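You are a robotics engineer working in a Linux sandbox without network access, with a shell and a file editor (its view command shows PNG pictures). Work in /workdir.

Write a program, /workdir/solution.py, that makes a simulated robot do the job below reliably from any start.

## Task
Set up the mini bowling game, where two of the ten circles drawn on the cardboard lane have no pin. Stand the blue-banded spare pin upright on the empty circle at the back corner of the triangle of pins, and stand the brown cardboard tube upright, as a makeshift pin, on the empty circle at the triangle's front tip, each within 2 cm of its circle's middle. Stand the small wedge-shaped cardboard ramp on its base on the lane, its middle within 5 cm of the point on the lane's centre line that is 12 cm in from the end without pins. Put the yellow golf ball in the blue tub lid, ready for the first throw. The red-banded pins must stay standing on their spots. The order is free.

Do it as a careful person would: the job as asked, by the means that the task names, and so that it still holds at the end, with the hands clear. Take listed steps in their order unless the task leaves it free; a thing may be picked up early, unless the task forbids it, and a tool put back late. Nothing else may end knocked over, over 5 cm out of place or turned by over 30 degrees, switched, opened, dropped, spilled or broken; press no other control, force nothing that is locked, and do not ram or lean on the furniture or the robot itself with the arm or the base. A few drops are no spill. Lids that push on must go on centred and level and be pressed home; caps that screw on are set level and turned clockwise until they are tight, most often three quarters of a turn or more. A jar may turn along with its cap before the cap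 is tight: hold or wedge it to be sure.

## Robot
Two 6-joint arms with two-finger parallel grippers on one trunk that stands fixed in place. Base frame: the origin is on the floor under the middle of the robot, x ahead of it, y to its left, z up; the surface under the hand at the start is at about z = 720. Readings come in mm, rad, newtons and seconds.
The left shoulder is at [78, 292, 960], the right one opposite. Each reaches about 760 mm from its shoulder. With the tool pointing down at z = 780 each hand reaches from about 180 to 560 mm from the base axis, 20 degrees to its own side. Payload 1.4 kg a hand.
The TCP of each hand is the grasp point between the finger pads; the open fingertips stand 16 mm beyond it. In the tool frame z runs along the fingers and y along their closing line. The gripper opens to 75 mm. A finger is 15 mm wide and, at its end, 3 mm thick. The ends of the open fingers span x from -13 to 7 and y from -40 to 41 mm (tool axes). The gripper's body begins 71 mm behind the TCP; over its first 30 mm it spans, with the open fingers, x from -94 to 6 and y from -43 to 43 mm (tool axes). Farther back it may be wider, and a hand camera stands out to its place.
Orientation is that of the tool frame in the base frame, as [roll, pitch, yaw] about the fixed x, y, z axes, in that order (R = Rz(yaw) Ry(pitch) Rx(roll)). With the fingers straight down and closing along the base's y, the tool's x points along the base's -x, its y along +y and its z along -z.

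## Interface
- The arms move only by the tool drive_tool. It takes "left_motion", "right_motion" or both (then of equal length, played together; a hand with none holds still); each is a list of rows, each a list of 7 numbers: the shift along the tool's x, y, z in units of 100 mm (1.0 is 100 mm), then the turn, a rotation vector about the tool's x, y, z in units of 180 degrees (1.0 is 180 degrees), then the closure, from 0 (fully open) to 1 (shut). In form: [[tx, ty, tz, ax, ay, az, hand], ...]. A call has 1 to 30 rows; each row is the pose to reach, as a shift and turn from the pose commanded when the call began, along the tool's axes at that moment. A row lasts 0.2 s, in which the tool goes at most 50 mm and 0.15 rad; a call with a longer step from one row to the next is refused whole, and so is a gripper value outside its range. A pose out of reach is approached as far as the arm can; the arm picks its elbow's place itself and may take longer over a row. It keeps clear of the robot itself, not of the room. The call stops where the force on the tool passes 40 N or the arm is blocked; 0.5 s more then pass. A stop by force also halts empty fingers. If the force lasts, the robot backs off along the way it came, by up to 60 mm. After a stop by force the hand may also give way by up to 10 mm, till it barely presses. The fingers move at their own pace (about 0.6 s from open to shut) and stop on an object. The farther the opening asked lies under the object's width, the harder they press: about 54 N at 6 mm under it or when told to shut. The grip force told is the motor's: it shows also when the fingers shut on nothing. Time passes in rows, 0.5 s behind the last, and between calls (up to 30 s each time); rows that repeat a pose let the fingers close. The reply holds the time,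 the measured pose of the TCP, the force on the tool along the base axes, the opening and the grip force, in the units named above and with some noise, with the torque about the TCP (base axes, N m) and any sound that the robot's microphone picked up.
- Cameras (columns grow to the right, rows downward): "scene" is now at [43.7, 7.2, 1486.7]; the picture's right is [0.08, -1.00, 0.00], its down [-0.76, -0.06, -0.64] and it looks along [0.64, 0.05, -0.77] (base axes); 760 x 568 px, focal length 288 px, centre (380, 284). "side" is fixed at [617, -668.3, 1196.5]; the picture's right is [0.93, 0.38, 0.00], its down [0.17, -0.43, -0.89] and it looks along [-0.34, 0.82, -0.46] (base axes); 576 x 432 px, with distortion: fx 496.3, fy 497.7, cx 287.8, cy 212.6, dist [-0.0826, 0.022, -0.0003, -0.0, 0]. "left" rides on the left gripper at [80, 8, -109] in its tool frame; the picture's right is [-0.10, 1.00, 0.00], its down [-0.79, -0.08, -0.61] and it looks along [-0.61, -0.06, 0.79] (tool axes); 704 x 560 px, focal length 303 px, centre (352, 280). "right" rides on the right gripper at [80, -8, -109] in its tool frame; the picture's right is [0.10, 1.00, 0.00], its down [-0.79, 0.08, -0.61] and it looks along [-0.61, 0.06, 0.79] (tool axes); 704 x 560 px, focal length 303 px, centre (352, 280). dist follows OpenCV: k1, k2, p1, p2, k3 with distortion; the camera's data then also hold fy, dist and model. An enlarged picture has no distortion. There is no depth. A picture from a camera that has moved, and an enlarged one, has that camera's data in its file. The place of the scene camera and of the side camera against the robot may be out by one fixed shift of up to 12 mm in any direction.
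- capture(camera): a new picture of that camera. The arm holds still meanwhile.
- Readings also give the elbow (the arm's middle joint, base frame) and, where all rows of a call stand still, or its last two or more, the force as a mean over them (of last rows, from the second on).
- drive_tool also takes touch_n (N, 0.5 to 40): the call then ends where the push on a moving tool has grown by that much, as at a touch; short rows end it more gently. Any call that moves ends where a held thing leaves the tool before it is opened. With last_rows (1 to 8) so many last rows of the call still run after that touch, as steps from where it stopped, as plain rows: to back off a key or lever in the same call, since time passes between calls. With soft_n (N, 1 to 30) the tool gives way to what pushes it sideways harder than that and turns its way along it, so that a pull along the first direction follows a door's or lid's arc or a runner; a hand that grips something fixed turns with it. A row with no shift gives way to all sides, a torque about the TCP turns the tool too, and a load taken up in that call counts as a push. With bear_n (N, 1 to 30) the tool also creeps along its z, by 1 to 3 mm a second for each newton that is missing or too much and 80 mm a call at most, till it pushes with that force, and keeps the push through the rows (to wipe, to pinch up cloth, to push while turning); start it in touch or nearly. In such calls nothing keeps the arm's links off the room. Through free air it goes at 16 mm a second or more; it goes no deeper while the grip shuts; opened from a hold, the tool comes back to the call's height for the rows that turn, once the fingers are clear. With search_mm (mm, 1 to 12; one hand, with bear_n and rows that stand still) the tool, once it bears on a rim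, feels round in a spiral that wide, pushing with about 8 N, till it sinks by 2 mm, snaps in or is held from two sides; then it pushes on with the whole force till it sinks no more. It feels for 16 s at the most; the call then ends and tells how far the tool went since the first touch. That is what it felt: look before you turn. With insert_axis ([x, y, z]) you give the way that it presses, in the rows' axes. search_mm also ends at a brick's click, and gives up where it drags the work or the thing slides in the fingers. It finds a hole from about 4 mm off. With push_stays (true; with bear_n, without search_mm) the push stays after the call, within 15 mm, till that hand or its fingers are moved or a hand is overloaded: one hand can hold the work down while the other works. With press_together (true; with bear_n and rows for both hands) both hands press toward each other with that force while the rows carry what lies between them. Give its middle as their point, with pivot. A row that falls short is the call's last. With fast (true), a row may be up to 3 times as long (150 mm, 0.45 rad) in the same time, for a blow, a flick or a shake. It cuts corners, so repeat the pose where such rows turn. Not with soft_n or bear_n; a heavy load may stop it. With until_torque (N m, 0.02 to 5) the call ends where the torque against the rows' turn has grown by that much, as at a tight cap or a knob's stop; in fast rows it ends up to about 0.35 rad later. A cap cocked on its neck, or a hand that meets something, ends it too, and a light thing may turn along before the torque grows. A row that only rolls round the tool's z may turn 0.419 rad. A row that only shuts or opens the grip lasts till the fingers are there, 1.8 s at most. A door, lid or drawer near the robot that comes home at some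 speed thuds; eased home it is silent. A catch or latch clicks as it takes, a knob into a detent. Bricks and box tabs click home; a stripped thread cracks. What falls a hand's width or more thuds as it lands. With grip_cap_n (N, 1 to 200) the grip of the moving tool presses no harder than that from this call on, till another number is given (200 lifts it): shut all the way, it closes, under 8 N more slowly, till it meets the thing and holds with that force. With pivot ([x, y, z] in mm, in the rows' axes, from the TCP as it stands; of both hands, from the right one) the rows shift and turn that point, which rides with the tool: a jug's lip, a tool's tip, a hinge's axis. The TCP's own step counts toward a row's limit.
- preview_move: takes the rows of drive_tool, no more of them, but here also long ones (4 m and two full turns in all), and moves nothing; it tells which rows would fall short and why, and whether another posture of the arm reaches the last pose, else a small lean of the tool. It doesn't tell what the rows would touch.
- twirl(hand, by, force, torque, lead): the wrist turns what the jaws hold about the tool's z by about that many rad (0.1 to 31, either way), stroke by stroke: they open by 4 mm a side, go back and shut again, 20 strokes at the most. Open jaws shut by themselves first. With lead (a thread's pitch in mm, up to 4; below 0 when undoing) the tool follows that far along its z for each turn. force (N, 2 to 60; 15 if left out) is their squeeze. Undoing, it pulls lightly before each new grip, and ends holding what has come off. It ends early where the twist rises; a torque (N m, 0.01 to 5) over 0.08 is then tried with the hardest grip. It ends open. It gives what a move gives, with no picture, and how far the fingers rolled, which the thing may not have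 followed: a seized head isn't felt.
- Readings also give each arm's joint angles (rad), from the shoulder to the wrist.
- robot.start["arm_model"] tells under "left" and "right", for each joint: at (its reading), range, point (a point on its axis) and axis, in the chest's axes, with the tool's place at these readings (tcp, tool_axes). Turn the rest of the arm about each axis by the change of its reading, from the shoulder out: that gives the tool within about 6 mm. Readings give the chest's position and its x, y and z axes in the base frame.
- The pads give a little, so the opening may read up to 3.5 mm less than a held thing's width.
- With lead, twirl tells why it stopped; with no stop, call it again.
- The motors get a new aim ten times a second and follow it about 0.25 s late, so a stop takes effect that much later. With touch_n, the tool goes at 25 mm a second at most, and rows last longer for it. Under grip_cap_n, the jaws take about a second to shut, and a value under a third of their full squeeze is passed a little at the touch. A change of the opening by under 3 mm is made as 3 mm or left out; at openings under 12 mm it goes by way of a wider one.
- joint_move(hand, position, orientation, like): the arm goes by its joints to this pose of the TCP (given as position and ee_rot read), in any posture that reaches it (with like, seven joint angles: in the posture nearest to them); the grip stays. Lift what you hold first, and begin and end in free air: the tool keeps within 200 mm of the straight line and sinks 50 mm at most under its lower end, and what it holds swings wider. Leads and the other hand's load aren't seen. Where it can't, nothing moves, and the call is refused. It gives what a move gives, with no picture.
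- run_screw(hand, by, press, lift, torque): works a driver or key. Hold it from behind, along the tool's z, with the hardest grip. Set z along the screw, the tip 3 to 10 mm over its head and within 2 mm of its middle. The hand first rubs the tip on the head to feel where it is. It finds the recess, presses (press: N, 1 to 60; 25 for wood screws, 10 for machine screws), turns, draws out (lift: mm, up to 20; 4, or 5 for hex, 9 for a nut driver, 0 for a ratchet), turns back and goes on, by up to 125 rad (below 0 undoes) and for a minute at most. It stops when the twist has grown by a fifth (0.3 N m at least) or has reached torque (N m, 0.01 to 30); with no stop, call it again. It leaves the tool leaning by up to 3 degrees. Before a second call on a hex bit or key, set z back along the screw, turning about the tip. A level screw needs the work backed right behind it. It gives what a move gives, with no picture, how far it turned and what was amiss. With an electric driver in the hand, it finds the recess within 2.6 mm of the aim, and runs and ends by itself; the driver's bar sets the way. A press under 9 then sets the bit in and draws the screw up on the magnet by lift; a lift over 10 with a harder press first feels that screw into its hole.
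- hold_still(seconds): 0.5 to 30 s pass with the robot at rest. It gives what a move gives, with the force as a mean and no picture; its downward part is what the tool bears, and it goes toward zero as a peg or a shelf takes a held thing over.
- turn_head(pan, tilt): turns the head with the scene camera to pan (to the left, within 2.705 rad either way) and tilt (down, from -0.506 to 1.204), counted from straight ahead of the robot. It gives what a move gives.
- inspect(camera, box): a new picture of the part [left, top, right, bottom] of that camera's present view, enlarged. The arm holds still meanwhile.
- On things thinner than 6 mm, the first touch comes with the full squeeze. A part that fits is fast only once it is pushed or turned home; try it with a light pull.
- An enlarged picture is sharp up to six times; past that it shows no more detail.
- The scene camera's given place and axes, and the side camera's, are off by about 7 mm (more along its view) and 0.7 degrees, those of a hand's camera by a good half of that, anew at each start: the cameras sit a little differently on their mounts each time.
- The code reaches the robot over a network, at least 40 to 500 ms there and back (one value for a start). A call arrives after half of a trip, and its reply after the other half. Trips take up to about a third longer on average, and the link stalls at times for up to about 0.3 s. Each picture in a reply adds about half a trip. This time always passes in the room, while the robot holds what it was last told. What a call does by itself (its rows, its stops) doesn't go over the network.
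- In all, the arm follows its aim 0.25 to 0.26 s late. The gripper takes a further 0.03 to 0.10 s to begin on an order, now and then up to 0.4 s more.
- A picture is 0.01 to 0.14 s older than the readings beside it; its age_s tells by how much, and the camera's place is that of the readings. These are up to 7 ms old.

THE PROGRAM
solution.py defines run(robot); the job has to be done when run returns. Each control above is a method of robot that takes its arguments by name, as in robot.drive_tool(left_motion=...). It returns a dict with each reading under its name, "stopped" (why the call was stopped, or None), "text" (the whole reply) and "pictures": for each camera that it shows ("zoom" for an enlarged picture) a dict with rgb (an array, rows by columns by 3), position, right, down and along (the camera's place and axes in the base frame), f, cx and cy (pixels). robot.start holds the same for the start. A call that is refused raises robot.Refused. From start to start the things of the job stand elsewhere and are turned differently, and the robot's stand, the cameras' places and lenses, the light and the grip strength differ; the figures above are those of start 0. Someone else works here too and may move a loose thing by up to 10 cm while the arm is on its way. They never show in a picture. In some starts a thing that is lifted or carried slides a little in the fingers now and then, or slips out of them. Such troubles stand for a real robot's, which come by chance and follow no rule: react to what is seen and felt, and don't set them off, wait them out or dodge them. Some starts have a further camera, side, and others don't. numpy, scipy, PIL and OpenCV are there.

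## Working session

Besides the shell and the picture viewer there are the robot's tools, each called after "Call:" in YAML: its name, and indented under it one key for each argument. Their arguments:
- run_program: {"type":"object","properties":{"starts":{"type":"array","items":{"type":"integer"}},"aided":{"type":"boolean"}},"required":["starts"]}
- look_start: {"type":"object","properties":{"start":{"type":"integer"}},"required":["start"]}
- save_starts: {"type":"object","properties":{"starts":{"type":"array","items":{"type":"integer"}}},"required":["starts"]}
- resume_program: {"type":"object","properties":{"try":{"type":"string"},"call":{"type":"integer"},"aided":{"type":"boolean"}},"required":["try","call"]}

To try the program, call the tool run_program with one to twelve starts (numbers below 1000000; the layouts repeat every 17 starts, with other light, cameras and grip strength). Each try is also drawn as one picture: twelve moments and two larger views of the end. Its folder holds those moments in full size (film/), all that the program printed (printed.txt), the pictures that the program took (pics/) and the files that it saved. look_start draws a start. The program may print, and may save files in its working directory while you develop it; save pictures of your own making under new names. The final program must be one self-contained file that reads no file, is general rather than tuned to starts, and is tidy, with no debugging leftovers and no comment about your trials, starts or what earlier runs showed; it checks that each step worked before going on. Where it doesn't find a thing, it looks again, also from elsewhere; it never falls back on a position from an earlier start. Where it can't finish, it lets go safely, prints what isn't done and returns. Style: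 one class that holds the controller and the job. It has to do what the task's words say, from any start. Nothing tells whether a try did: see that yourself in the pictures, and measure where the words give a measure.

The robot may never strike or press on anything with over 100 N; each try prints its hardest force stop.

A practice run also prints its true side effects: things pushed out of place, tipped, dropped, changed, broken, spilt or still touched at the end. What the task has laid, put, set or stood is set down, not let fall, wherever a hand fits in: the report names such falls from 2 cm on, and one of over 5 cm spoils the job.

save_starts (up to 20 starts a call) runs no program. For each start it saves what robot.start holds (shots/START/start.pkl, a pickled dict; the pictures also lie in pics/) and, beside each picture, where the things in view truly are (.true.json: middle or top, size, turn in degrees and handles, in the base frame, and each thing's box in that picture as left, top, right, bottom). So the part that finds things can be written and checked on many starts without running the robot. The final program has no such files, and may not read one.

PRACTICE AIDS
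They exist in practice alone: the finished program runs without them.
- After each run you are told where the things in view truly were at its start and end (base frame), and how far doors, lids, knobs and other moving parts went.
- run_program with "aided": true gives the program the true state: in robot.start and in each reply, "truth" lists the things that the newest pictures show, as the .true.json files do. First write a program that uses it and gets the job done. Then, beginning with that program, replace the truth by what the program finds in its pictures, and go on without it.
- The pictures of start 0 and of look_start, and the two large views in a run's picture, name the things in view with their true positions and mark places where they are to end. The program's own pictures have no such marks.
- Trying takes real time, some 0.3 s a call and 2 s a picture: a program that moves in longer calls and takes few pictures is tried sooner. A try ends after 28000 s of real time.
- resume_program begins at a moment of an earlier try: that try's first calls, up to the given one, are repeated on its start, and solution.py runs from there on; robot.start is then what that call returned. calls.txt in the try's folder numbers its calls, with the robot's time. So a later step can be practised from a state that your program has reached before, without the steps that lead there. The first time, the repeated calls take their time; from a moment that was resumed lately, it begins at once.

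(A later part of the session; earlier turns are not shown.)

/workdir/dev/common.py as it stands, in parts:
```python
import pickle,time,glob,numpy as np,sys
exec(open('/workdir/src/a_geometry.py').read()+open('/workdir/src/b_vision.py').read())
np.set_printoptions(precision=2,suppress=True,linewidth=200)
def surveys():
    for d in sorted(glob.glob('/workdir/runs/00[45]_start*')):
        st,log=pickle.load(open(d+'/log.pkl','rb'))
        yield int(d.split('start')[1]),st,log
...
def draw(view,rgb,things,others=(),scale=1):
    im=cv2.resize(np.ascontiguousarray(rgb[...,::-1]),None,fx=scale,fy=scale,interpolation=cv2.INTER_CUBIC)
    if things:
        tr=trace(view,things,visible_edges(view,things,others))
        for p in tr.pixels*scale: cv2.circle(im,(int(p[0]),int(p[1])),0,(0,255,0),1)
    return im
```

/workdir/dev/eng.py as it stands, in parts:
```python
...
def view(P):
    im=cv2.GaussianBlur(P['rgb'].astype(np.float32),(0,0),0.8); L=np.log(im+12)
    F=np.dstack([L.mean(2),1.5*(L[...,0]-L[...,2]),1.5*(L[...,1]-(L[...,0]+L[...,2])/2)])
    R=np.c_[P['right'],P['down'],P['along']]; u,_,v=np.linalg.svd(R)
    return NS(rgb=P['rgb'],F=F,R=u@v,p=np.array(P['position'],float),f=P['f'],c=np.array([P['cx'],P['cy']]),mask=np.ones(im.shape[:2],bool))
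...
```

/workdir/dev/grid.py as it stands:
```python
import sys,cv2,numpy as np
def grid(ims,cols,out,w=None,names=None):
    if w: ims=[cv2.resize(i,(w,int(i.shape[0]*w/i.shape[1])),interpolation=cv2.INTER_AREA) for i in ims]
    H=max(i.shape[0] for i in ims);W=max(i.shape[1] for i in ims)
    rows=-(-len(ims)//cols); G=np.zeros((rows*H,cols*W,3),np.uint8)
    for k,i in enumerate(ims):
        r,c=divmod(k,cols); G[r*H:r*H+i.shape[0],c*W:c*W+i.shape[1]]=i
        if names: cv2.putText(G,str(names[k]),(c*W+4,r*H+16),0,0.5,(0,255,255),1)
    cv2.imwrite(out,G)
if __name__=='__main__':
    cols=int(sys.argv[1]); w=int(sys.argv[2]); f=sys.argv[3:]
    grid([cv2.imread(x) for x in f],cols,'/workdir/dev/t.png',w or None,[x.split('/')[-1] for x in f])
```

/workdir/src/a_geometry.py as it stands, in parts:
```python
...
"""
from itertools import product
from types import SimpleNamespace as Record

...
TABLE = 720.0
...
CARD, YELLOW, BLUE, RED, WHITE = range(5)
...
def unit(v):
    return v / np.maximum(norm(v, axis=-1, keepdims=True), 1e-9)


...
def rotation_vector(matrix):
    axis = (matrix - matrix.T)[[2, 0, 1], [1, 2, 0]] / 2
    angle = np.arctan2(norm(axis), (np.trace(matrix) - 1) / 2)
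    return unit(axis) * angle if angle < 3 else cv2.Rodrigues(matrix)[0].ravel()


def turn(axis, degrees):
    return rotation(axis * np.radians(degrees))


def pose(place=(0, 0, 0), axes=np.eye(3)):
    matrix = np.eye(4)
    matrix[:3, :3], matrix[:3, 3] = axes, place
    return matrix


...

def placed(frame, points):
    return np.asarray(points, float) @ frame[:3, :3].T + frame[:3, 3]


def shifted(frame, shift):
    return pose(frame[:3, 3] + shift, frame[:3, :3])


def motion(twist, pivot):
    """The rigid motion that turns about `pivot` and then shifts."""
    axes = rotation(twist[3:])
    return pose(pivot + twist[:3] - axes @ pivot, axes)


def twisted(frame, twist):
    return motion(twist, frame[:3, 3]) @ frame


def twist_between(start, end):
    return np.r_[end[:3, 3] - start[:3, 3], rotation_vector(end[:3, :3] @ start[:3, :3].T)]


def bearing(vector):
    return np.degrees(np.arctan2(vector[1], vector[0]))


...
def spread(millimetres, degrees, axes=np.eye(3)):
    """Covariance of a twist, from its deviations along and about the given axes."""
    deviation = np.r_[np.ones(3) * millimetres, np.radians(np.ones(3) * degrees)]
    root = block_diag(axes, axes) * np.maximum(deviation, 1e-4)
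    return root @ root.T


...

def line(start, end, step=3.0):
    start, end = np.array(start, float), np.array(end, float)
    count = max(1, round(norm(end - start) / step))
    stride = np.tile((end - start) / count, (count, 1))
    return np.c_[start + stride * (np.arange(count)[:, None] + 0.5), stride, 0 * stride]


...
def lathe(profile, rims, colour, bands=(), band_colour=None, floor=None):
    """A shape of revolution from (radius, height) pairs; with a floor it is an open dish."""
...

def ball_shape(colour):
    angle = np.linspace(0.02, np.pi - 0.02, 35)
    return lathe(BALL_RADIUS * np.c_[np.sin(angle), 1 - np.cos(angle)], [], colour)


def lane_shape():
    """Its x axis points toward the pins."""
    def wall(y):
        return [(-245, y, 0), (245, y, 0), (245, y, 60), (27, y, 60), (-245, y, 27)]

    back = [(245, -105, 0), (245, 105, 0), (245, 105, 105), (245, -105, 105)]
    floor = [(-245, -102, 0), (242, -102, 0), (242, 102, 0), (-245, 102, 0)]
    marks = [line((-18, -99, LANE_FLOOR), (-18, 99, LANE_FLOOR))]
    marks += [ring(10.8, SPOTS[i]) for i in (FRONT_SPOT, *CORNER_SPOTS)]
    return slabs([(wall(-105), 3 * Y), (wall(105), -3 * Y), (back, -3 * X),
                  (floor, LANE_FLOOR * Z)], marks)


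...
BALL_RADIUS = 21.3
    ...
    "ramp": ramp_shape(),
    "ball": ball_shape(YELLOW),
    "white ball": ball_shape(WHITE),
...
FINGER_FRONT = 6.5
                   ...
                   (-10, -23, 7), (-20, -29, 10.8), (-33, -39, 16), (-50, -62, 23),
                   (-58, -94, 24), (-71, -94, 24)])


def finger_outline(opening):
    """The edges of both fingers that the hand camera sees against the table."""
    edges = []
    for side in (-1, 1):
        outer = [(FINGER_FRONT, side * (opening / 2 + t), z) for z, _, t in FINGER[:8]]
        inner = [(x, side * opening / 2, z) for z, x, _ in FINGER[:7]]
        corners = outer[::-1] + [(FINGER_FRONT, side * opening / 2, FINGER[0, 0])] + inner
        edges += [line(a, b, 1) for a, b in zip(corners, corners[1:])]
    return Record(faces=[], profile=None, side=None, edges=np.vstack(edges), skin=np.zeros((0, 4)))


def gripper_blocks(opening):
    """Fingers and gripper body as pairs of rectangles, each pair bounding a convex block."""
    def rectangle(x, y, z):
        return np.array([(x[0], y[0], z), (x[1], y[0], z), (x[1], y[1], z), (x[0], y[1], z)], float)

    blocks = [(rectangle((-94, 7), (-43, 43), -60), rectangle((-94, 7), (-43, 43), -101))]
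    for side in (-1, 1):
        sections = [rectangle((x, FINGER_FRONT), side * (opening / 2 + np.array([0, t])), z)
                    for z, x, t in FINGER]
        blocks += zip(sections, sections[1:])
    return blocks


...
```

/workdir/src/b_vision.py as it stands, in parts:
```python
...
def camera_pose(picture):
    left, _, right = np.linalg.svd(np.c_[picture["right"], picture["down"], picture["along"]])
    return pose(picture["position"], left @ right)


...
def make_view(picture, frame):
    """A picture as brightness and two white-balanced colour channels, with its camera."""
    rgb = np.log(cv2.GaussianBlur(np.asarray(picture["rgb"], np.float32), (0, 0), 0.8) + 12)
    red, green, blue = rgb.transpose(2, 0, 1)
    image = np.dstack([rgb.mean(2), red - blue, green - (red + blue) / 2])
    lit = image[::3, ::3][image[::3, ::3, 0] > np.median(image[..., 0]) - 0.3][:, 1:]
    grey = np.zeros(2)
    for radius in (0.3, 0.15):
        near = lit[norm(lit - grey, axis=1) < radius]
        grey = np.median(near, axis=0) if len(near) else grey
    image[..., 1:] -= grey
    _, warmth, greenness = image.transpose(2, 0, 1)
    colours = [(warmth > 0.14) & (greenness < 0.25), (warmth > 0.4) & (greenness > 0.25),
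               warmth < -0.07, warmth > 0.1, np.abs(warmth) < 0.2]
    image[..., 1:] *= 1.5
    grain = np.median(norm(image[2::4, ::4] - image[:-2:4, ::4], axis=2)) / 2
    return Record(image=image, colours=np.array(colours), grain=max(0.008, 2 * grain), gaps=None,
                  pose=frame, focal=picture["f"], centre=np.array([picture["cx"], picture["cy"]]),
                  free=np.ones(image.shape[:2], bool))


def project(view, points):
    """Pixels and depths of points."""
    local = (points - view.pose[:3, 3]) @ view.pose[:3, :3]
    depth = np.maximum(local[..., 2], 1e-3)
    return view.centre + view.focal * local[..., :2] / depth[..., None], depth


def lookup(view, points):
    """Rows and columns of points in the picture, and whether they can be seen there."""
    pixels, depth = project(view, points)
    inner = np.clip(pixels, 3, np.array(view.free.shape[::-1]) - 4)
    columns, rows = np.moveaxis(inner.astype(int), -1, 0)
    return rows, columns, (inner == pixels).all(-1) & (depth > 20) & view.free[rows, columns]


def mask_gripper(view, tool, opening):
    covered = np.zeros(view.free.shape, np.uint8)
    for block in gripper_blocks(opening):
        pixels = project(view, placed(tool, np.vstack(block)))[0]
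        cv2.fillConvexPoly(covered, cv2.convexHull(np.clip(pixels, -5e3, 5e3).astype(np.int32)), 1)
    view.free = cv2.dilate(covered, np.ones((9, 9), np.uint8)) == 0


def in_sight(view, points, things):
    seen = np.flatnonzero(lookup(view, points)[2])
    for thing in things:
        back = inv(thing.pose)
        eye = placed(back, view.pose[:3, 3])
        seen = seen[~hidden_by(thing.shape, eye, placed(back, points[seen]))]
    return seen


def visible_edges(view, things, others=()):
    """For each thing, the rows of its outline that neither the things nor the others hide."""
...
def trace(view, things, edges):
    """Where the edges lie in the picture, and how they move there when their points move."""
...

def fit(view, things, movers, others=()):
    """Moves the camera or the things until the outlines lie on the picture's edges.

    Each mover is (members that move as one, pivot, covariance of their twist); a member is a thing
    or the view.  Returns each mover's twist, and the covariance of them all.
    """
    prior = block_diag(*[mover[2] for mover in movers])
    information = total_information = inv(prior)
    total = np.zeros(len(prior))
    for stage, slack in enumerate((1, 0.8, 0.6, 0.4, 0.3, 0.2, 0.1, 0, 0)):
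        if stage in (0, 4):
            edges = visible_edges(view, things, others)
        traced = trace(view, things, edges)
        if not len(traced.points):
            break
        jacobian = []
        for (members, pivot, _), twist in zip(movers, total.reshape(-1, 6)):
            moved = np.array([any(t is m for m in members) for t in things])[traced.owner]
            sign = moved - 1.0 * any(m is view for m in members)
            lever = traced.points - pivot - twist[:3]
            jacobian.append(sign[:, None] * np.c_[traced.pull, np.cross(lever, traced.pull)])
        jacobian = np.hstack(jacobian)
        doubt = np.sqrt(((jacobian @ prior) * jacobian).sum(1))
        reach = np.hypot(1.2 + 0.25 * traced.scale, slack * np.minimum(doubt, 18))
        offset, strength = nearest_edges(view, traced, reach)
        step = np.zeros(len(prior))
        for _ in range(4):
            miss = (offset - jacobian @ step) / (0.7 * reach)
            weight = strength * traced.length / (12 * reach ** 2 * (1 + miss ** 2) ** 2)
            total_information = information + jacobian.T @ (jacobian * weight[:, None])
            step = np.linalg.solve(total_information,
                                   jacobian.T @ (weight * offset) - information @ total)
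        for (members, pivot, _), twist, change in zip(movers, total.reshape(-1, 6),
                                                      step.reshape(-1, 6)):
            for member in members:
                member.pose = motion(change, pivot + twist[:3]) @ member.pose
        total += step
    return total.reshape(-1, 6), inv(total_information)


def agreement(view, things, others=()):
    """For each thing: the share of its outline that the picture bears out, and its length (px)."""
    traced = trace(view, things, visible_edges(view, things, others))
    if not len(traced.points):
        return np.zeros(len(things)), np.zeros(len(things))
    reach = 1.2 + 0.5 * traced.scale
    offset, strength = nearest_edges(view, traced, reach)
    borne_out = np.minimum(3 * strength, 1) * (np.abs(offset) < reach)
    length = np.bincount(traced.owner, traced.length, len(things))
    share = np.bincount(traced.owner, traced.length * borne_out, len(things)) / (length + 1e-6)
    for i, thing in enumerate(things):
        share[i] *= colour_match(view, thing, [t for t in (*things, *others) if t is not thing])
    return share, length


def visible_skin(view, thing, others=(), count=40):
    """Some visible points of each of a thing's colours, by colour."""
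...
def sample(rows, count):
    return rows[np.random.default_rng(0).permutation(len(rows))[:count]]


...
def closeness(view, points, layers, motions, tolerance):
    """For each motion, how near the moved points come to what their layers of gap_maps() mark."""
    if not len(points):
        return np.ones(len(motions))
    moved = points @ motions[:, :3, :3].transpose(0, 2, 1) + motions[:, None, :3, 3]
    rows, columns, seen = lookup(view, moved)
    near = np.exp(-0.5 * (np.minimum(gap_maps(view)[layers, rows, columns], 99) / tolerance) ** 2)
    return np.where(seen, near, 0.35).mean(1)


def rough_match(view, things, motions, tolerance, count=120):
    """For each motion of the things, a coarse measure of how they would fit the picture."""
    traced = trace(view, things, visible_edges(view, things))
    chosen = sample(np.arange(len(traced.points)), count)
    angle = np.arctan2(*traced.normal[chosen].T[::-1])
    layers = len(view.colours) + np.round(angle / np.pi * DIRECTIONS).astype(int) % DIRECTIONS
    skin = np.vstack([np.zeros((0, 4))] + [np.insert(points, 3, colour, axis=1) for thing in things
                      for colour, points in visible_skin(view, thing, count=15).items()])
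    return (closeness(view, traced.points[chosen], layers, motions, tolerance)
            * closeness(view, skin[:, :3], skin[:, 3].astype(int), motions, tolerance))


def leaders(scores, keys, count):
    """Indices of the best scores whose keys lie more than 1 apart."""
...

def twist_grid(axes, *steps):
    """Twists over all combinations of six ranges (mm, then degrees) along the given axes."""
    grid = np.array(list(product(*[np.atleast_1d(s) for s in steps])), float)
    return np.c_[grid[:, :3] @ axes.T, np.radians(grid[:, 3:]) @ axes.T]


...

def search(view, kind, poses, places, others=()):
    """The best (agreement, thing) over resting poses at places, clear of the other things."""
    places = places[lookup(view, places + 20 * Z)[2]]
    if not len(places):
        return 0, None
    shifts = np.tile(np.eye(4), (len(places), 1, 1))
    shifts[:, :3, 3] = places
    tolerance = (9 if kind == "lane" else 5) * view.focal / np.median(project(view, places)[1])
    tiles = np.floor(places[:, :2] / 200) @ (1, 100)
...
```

```bash
cd /workdir; python - <<'E'
s=open('src/a_geometry.py').read()
s=s.replace("from itertools import product\n","from itertools import product\n")
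s=s.replace('''def line(start, end, step=3.0):''','''def line(start, end, step=3.0, darker=(0, 0, 0)):''')
s=s.replace('''    return np.c_[start + stride * (np.arange(count)[:, None] + 0.5), stride, 0 * stride]''','''    return np.c_[start + stride * (np.arange(count)[:, None] + 0.5), stride, 0 * stride + darker]''')
old=s[s.index('def ball_shape'):s.index('def lane_shape')]
s=s.replace(old,'''def ball_shape(colour, pale_rim=0.0):
    angle = np.linspace(0.02, np.pi - 0.02, 35)
    profile = (BALL_RADIUS - pale_rim) * np.c_[np.sin(angle), -np.cos(angle)] + (0, BALL_RADIUS)
    return lathe(profile, [], colour)


''')
s=s.replace('ball_shape(YELLOW)','ball_shape(YELLOW, pale_rim=0.6)')
old=s[s.index('        corners = outer[::-1]'):s.index('    return Record(faces=[], profile=None, side=None, edges=np.vstack(edges), skin=np.zeros')]
s=s.replace(old,'''        for corners, darker in ((outer, -side * Y), (inner, side * Y)):
            edges += [line(a, b, 1, darker) for a, b in zip(corners, corners[1:])]
        edges.append(line(outer[0], (FINGER_FRONT, *inner[0][1:]), 1, -Z))
''')
old=s[s.index('def gripper_blocks'):s.index('    for side in (-1, 1):\n        sections')]
s=s.replace(old,'''def rectangle(x, y, z):
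    return np.array([(x[0], y[0], z), (x[1], y[0], z), (x[1], y[1], z), (x[0], y[1], z)], float)


def gripper_blocks(opening):
    """Fingers and gripper body as pairs of rectangles, each pair bounding a convex block."""
    blocks = [(rectangle((-94, 7), (-50, 50), -60), rectangle((-94, 7), (-50, 50), -101))]
''')
s=s.replace('''def finger_outline(opening):''','''# The robot's own front beam, which overhangs the table's near edge: ranges of x, y and z.
BEAM = (60, 170), (-430, 430), (790, 854)


def finger_outline(opening):''')
s=s.replace('''                   (-58, -94, 24), (-71, -94, 24)])


# The''','''                   (-58, -94, 24), (-71, -94, 24)])
# The''')
s=s.replace('''def placed(frame, points):
    return np.asarray(points, float) @ frame[:3, :3].T + frame[:3, 3]
''','''def placed(frame, points):
    return np.asarray(points, float) @ frame[:3, :3].T + frame[:3, 3]


def placed_each(frames, points):
    return points @ frames[:, :3, :3].transpose(0, 2, 1) + frames[:, None, :3, 3]
''')
open('src/a_geometry.py','w').write(s)

s=open('src/b_vision.py').read()
old=s[s.index('def mask_gripper'):s.index('def in_sight')]
s=s.replace(old,'''def mask_blocks(view, frame, blocks):
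    """Leaves out the part of the picture that these convex blocks cover."""
    covered = np.zeros(view.free.shape, np.uint8)
    for block in blocks:
        pixels = project(view, placed(frame, np.vstack(block)))[0]
        cv2.fillConvexPoly(covered, cv2.convexHull(np.clip(pixels, -5e3, 5e3).astype(np.int32)), 1)
    view.free &= cv2.dilate(covered, np.ones((9, 9), np.uint8)) == 0


''')
s=s.replace("np.abs(warmth) < 0.2]","np.abs(warmth - 0.08) < 0.25]")
s=s.replace('''def fit(view, things, movers, others=()):
    """Moves the camera or the things until the outlines lie on the picture's edges.

    Each mover is (members that move as one, pivot, covariance of their twist); a member is a thing
    or the view.  Returns each mover's twist, and the covariance of them all.
    """
    prior = block_diag(*[mover[2] for mover in movers])
    information = total_information = inv(prior)
    total = np.zeros(len(prior))
''','''def fit(view, things, movers, others=(), start=np.zeros(6)):
    """Moves the camera or the things until the outlines lie on the picture's edges.

    Each mover is (members that move as one, pivot, covariance of their twist); a member is a thing
    or the view.  The first mover sets out from the twist `start`; its covariance is returned.
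    """
    prior = block_diag(*[mover[2] for mover in movers])
    information = total_information = inv(prior)
    total = np.r_[start, np.zeros(len(prior) - 6)]
    for member in movers[0][0]:
        member.pose = motion(start, movers[0][1]) @ member.pose
''')
s=s.replace("    return total.reshape(-1, 6), inv(total_information)","    return inv(total_information)[:6, :6]")
s=s.replace("slack * np.minimum(doubt, 18))","slack * np.minimum(doubt, 10))")
s=s.replace("    reach = 1.2 + 0.5 * traced.scale\n","    reach = 1.2 + 0.6 * traced.scale\n")
s=s.replace('''    moved = points @ motions[:, :3, :3].transpose(0, 2, 1) + motions[:, None, :3, 3]
    rows, columns, seen = lookup(view, moved)''','''    rows, columns, seen = lookup(view, placed_each(motions, points))''')
s=s.replace('''    traced = trace(view, things, visible_edges(view, things))
    chosen''','''    traced = trace(view, things, visible_edges(view, things, others))
    chosen''').replace("def rough_match(view, things, motions, tolerance, count=120):","def rough_match(view, things, motions, tolerance, others=()):").replace("sample(np.arange(len(traced.points)), count)","sample(np.arange(len(traced.points)), 120 * min(len(things), 3))").replace("visible_skin(view, thing, count=15)","visible_skin(view, thing, others, 15)")
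old=s[s.index('def twist_grid'):s.index('def search')]
s=s.replace(old,'''def lock(view, things, movers, others=(), enough=0.82):
    """As fit(), but it also tries the first mover's likeliest twists and keeps the best result.

    Returns the share of all the outlines that the picture bears out, and the covariance.
    """
    def starts():
        yield np.zeros(6)
        restore(before)
        group, pivot, doubt = movers[0]
        twists = np.random.default_rng(0).multivariate_normal(np.zeros(6), 2 * doubt, 4000)
        motions = np.array([motion(twist, pivot) for twist in twists])
        if any(member is view for member in group):
            motions = inv(motions)
        scores = rough_match(view, things, motions, 5, others)
        yield from twists[leaders(scores, twists / np.sqrt(np.diag(doubt)) / 1.5, 5)]

    def restore(poses):
        for member, frame in zip(members, poses):
            member.pose = frame

    members = [member for mover in movers for member in mover[0]]
    before = [member.pose for member in members]
    best = -1, None, before
    for start in starts():
        restore(before)
        covariance = fit(view, things, movers, others, start)
        shares, lengths = agreement(view, things, others)
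        share = shares @ lengths / max(lengths.sum(), 50)
        if share > best[0]:
            best = share, covariance, [member.pose for member in members]
        if share > enough:
            break
    restore(best[2])
    return best[:2]


''')
open('src/b_vision.py','w').write(s)
E
cat > src/c_arm.py <<'E'
# ---------------------------------------------------------------- arms
# The true tool pose is taken as base twist, joint offsets and tool twist around the read joints.
# A Kalman filter learns these 18 errors from the hand camera's pictures.

JOINTS = [0, 1, 3, 4, 5, 6]
ELBOW = 2
PLAY = np.radians([0.15, 0.55, 0.6, 0.45, 0.18, 0.25])
BASE_PIVOT = np.array([450, 100, TABLE])


def make_arm(name, start):
    model = start["arm_model"][name]
    chest = pose(start["chest position"], nearest_rotation(np.transpose(start["chest axes"])))
    points = placed(chest, np.array(model["point"])[JOINTS])
    axes = unit(np.array(model["axis"])[JOINTS] @ chest[:3, :3].T)
    screws = np.zeros((6, 4, 4))
    screws[:, :3, :3] = np.cross(np.eye(3), axes[:, None])
    screws[:, :3, 3] = np.cross(points, axes)
    limits = np.array(model["range"])[JOINTS] + (0.04, -0.04)
    limits[ELBOW, 0] = 0.35
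    joints = np.array(start[name + "_joint angles"])[JOINTS]
    arm = Record(
        name=name, side=1 if name == "left" else -1, points=points, axes=axes, screws=screws,
        limits=limits, rest=np.array(model["at"])[JOINTS],
        tool=chest @ pose(model["tcp"], nearest_rotation(np.transpose(model["tool_axes"]))),
        joints=joints, command=joints, sag=np.zeros(6), width=start[name + "_width"], closure=0.0,
        errors=np.zeros(18), travel=0.0, calibrated=False, held=None,
        doubt=block_diag(spread(12, 0.8), np.radians(1.0) ** 2 * np.eye(6), spread(4, 2.5)))
    arm.mount = inv(forward(arm, joints)[0]) @ camera_pose(start["pictures"][name])
    return arm


def forward(arm, joints):
    """The tool pose and the Jacobian for joint angles, or for a stack of them."""
    frame, points, axes = np.eye(4), [], []
    for i, screw in enumerate(arm.screws):
        angle = (joints - arm.rest)[..., i, None, None]
        frame = frame @ (np.eye(4) + np.sin(angle) * screw + (1 - np.cos(angle)) * screw @ screw)
        points.append(frame[..., :3, :] @ np.r_[arm.points[i], 1])
        axes.append(frame[..., :3, :3] @ arm.axes[i])
    frame, points, axes = frame @ arm.tool, np.stack(points, -2), np.stack(axes, -2)
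    levers = frame[..., None, :3, 3] - points
    return frame, np.concatenate([np.cross(axes, levers), axes], -1).swapaxes(-1, -2)


def error_parts(arm):
    base, offsets, tip = arm.errors.reshape(3, 6)
    return motion(base, BASE_PIVOT), offsets, motion(tip, np.zeros(3))


def tool_pose(arm, joints=None):
    """Where the tool truly is on the map, as far as is known."""
    base, offsets, tip = error_parts(arm)
    return base @ forward(arm, (arm.joints if joints is None else joints) + offsets)[0] @ tip


def sensitivity(arm):
    """How the tool's twist depends on the arm's errors."""
    tool = tool_pose(arm)
    base = np.eye(6)
    base[:3, 3:] = np.cross(np.eye(3), tool[:3, 3] - BASE_PIVOT).T
    return np.c_[base, forward(arm, arm.joints)[1], block_diag(tool[:3, :3], tool[:3, :3])]


def tool_doubt(arm):
    """The covariance of the tool's twist, which has grown with the way travelled."""
    arm.doubt[12:, 12:] += spread(0.7, 0.2) + spread(3, 0.8) * min(arm.travel / 300, 1.5)
    arm.travel = 0.0
    return sensitivity(arm) @ arm.doubt @ sensitivity(arm).T


def learn(arm, seen, covariance):
    """Takes in the tool pose that a picture gave, starting from tool_doubt()."""
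    slope = sensitivity(arm)
    prior = slope @ arm.doubt @ slope.T
    gain = arm.doubt @ slope.T @ inv(prior)
    for _ in range(3):
        arm.errors = arm.errors + gain @ twist_between(tool_pose(arm), seen)
    arm.doubt = arm.doubt - gain @ (prior - covariance) @ gain.T


def solve(arm, targets, seeds):
    """Joint angles for a stack of true tool poses, and which of these are reached."""
    base, offsets, tip = error_parts(arm)
    targets = inv(base) @ np.asarray(targets) @ inv(tip)
    joints = np.broadcast_to(seeds, (len(targets), 6))
    for _ in range(40):
        frames, jacobians = forward(arm, joints + offsets)
        gap = targets[:, :3] - frames[:, :3]
        miss = norm(gap[..., 3], axis=1) + 100 * norm(gap[..., :3], axis=(1, 2))
        if miss.max() < 0.05:
            break
        swing = np.cross(frames[:, :3, :3], targets[:, :3, :3], axis=1).sum(2) / 2
        jacobians[:, 3:] *= 200
        turned = jacobians.swapaxes(1, 2)
        step = np.linalg.solve(turned @ jacobians + 50 * np.eye(6),
                               turned @ np.c_[gap[..., 3], 200 * swing][..., None])[..., 0]
        step /= np.maximum(np.abs(step).max(1, keepdims=True) / 0.35, 1)
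        joints = np.clip(joints + step, *arm.limits.T)
    return joints, miss < 0.5


def solve_anywhere(arm, targets):
    """As solve(), in the usual elbow-up posture."""
    seeds = np.tile([0, 0.3, 1.6, 1.0, np.pi / 2, 0], (len(targets), 1))
    toward = np.asarray(targets)[:, :2, 3] - arm.points[0, :2]
    rest = arm.tool[:2, 3] - arm.points[0, :2]
    seeds[:, 0] = arm.rest[0] + arm.axes[0, 2] * np.radians(bearing(toward.T) - bearing(rest))
    return solve(arm, targets, seeds)


def strain(arm, joints):
    """A penalty for postures near the joints' limits or with the arm stretched."""
    room = np.minimum(joints - arm.limits[:, 0], arm.limits[:, 1] - joints).min(-1)
    return 40 * np.maximum(0.15 - room, 0) + 10 * np.maximum(0.95 - joints[..., ELBOW], 0)


def distance(start, end):
    """How far apart two tool poses are: mm, or the like for a turn."""
    twist = twist_between(start, end)
    return max(norm(twist[:3]), 300 * norm(twist[3:]))


def straight(start, end, step):
    """Poses from one pose (left out) to another."""
    count = max(1, int(np.ceil(distance(start, end) / step)))
    twist = twist_between(start, end)
    return np.array([twisted(start, twist * (i + 1) / count) for i in range(count)])


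def joint_path(arm, joints, poses):
    """Joint angles that lead on smoothly from `joints` through the poses, or None."""
    path = [joints]
    for part in np.array_split(poses, len(poses) // 4 + 1):
        solved, reached = solve(arm, part, path[-1])
        if not reached.all():
            return None
        path += list(solved)
    return np.array(path[1:]) if np.abs(np.diff(path, axis=0)).max() < 0.5 else None


def commands(arm, path):
    """Joint commands for a path, each leading its joint by the friction's play.

    Also returns the direction in which each joint last moves.
    """
    place, lead, way = arm.joints, arm.command - arm.joints, np.zeros(6)
    rows = [arm.command]
    for joints in path:
        moving = np.abs(joints - place) > 0.0015
        way = np.where(moving, np.sign(joints - place), way)
        place = np.where(moving, joints, place)
        lead = np.where(moving, arm.sag + way * PLAY, lead)
        count = int(distance(*forward(arm, np.array([rows[-1], place + lead]))[0]) / 38) + 1
        rows += list(np.linspace(rows[-1], place + lead, count + 1)[1:])
    return np.array(rows[1:] + rows[-1:]), way


def drive_rows(arm, joint_commands):
    """The rows of drive_tool for joint commands."""
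    frames = inv(forward(arm, arm.command)[0]) @ forward(arm, joint_commands)[0]
    return [[*(frame[:3, 3] / 100).tolist(), *(rotation_vector(frame[:3, :3]) / np.pi).tolist(),
             arm.closure] for frame in frames]


E
python - <<'E'
s=open('/workdir/src/a_geometry.py').read()
s=s.replace('''def turn(axis, degrees):''','''def nearest_rotation(matrix):
    left, _, right = np.linalg.svd(matrix)
    return left @ right


def turn(axis, degrees):''')
open('/workdir/src/a_geometry.py','w').write(s)
s=open('/workdir/src/b_vision.py').read()
s=s.replace('''    left, _, right = np.linalg.svd(np.c_[picture["right"], picture["down"], picture["along"]])
    return pose(picture["position"], left @ right)''','''    axes = np.c_[picture["right"], picture["down"], picture["along"]]
    return pose(picture["position"], nearest_rotation(axes))''')
open('/workdir/src/b_vision.py','w').write(s)
E
cd dev; sed -i "s#open('/workdir/src/b_vision.py').read())#open('/workdir/src/b_vision.py').read()+open('/workdir/src/c_arm.py').read())#" common.py
cat > t5.py <<'E'
from common import *
import grid
ims=[]
for s,st,log in surveys():
  for h,idx in (('left',9),('right',10)):
    arm=make_arm(h,st); P=log[idx][3]['pictures'][h]
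    V=make_view(P,arm.mount); f=Record(shape=finger_outline(75),pose=np.eye(4)); t=time.time()
    share,cov=lock(V,[f],[([V],arm.mount[:3,3],spread(5,0.5))],enough=0.92)
    tw=twist_between(arm.mount,V.pose)
    print(s,h,'%.2f'%share,tw[:3],np.degrees(tw[3:]),'abs',V.pose[:3,3],np.sqrt(np.diag(cov))[:3],'%.1f'%(time.time()-t))
    if len(ims)<12: ims.append(draw(V,P['rgb'],[f])[130:440,80:620])
grid.grid(ims,3,'t.png')
E
python t5.py
```

```text
1 left 0.98 [-1.54  1.54  6.86] [-0.12  0.06  0.04] abs [  77.76   10.03 -102.81] [0.6  1.16 0.9 ] 0.0
1 right 0.98 [ 4.18  2.66 -5.87] [-0.41  0.11  0.06] abs [  85.32   -5.7  -113.7 ] [0.75 1.26 1.09] 0.1
2 left 0.95 [-4.01  2.07  1.44] [ 0.14  0.05 -0.12] abs [  77.07    9.58 -108.46] [0.65 1.2  0.96] 0.0
2 right 0.90 [ 0.57  0.4  -2.02] [ 0.06  0.05 -0.08] abs [  80.03   -7.48 -110.69] [0.71 1.22 1.13] 1.3
11 left 1.00 [-4.31 -2.49  3.56] [0.1  0.07 0.02] abs [  76.72    6.03 -106.62] [0.6  1.19 0.87] 0.0
11 right 0.96 [0.29 0.44 1.02] [ 0.02  0.12 -0.05] abs [  80.04   -8.27 -107.41] [0.64 1.2  0.96] 0.0
13 left 0.99 [-0.58 -0.24  0.25] [-0.33  0.02  0.21] abs [  80.55    7.41 -109.76] [0.65 1.21 0.95] 0.0
13 right 0.89 [-1.66 -1.3  -0.96] [-0.1  -0.03  0.06] abs [  77.86   -9.95 -109.7 ] [0.71 1.21 1.06] 1.2
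15 left 0.96 [-0.65  1.19  5.84] [ 0.35  0.18 -0.19] abs [  78.64    9.47 -103.96] [0.63 1.18 0.92] 0.1
15 right 0.98 [-6.68  1.13  0.67] [ 0.23  0.03 -0.18] abs [  73.93   -6.95 -107.77] [0.61 1.19 0.94] 0.0
3 left 0.95 [-1.83 -2.22 -1.74] [ 0.25  0.19 -0.06] abs [  78.37    6.47 -111.79] [0.68 1.22 0.99] 0.0
3 right 0.96 [ 1.59  1.31 -5.38] [-0.4  -0.    0.13] abs [  81.98   -7.31 -114.08] [0.74 1.24 1.16] 0.0
4 left 0.94 [ 2.18 -4.08 -4.29] [0.01 0.15 0.11] abs [  81.57    5.15 -113.95] [0.72 1.25 1.01] 0.0
4 right 0.85 [ 2.8  -1.12 -5.53] [-0.1   0.03  0.04] abs [  83.89   -9.71 -113.72] [0.84 1.25 1.39] 1.0
5 left 0.91 [ 0.76 -0.73  0.53] [ 0.19  0.05 -0.02] abs [  79.89    6.47 -109.17] [0.66 1.21 1.02] 0.9
5 right 0.97 [0.55 0.35 0.43] [-0.17  0.13  0.01] abs [  80.75   -7.06 -108.57] [0.68 1.21 1.04] 0.0
6 left 0.99 [ 5.14 -0.59 -4.02] [0.09 0.12 0.01] abs [  85.18    6.51 -114.01] [0.71 1.25 1.01] 0.0
6 right 0.93 [-1.4  -0.76  2.09] [-0.21  0.11  0.1 ] abs [  77.9    -7.81 -106.67] [0.66 1.19 1.1 ] 0.0
7 left 0.99 [ 5.38  1.34 -5.46] [ 0.1   0.14 -0.02] abs [  85.16   10.04 -115.61] [0.76 1.26 1.06] 0.0
7 right 0.96 [-3.24  3.74  0.76] [ 0.1   0.13 -0.18] abs [  77.38   -4.74 -108.  ] [0.63 1.2  0.97] 0.0
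8 left 0.97 [ 0.81 -1.66 -0.93] [-0.08  0.08  0.1 ] abs [  80.19    5.86 -110.84] [0.67 1.22 0.97] 0.0
8 right 0.92 [ 2.36 -1.22 -6.08] [-0.12  0.2   0.05] abs [  83.48   -8.68 -114.46] [0.85 1.25 1.45] 1.4
9 left 0.97 [-0.81  1.61  0.89] [ 0.02  0.06 -0.03] abs [  79.77   10.6  -109.16] [0.66 1.2  0.96] 0.0
9 right 0.99 [ 0.5  -0.59 -5.03] [-0.35  0.07  0.17] abs [  81.06   -9.   -113.78] [0.71 1.24 1.  ] 0.0
```

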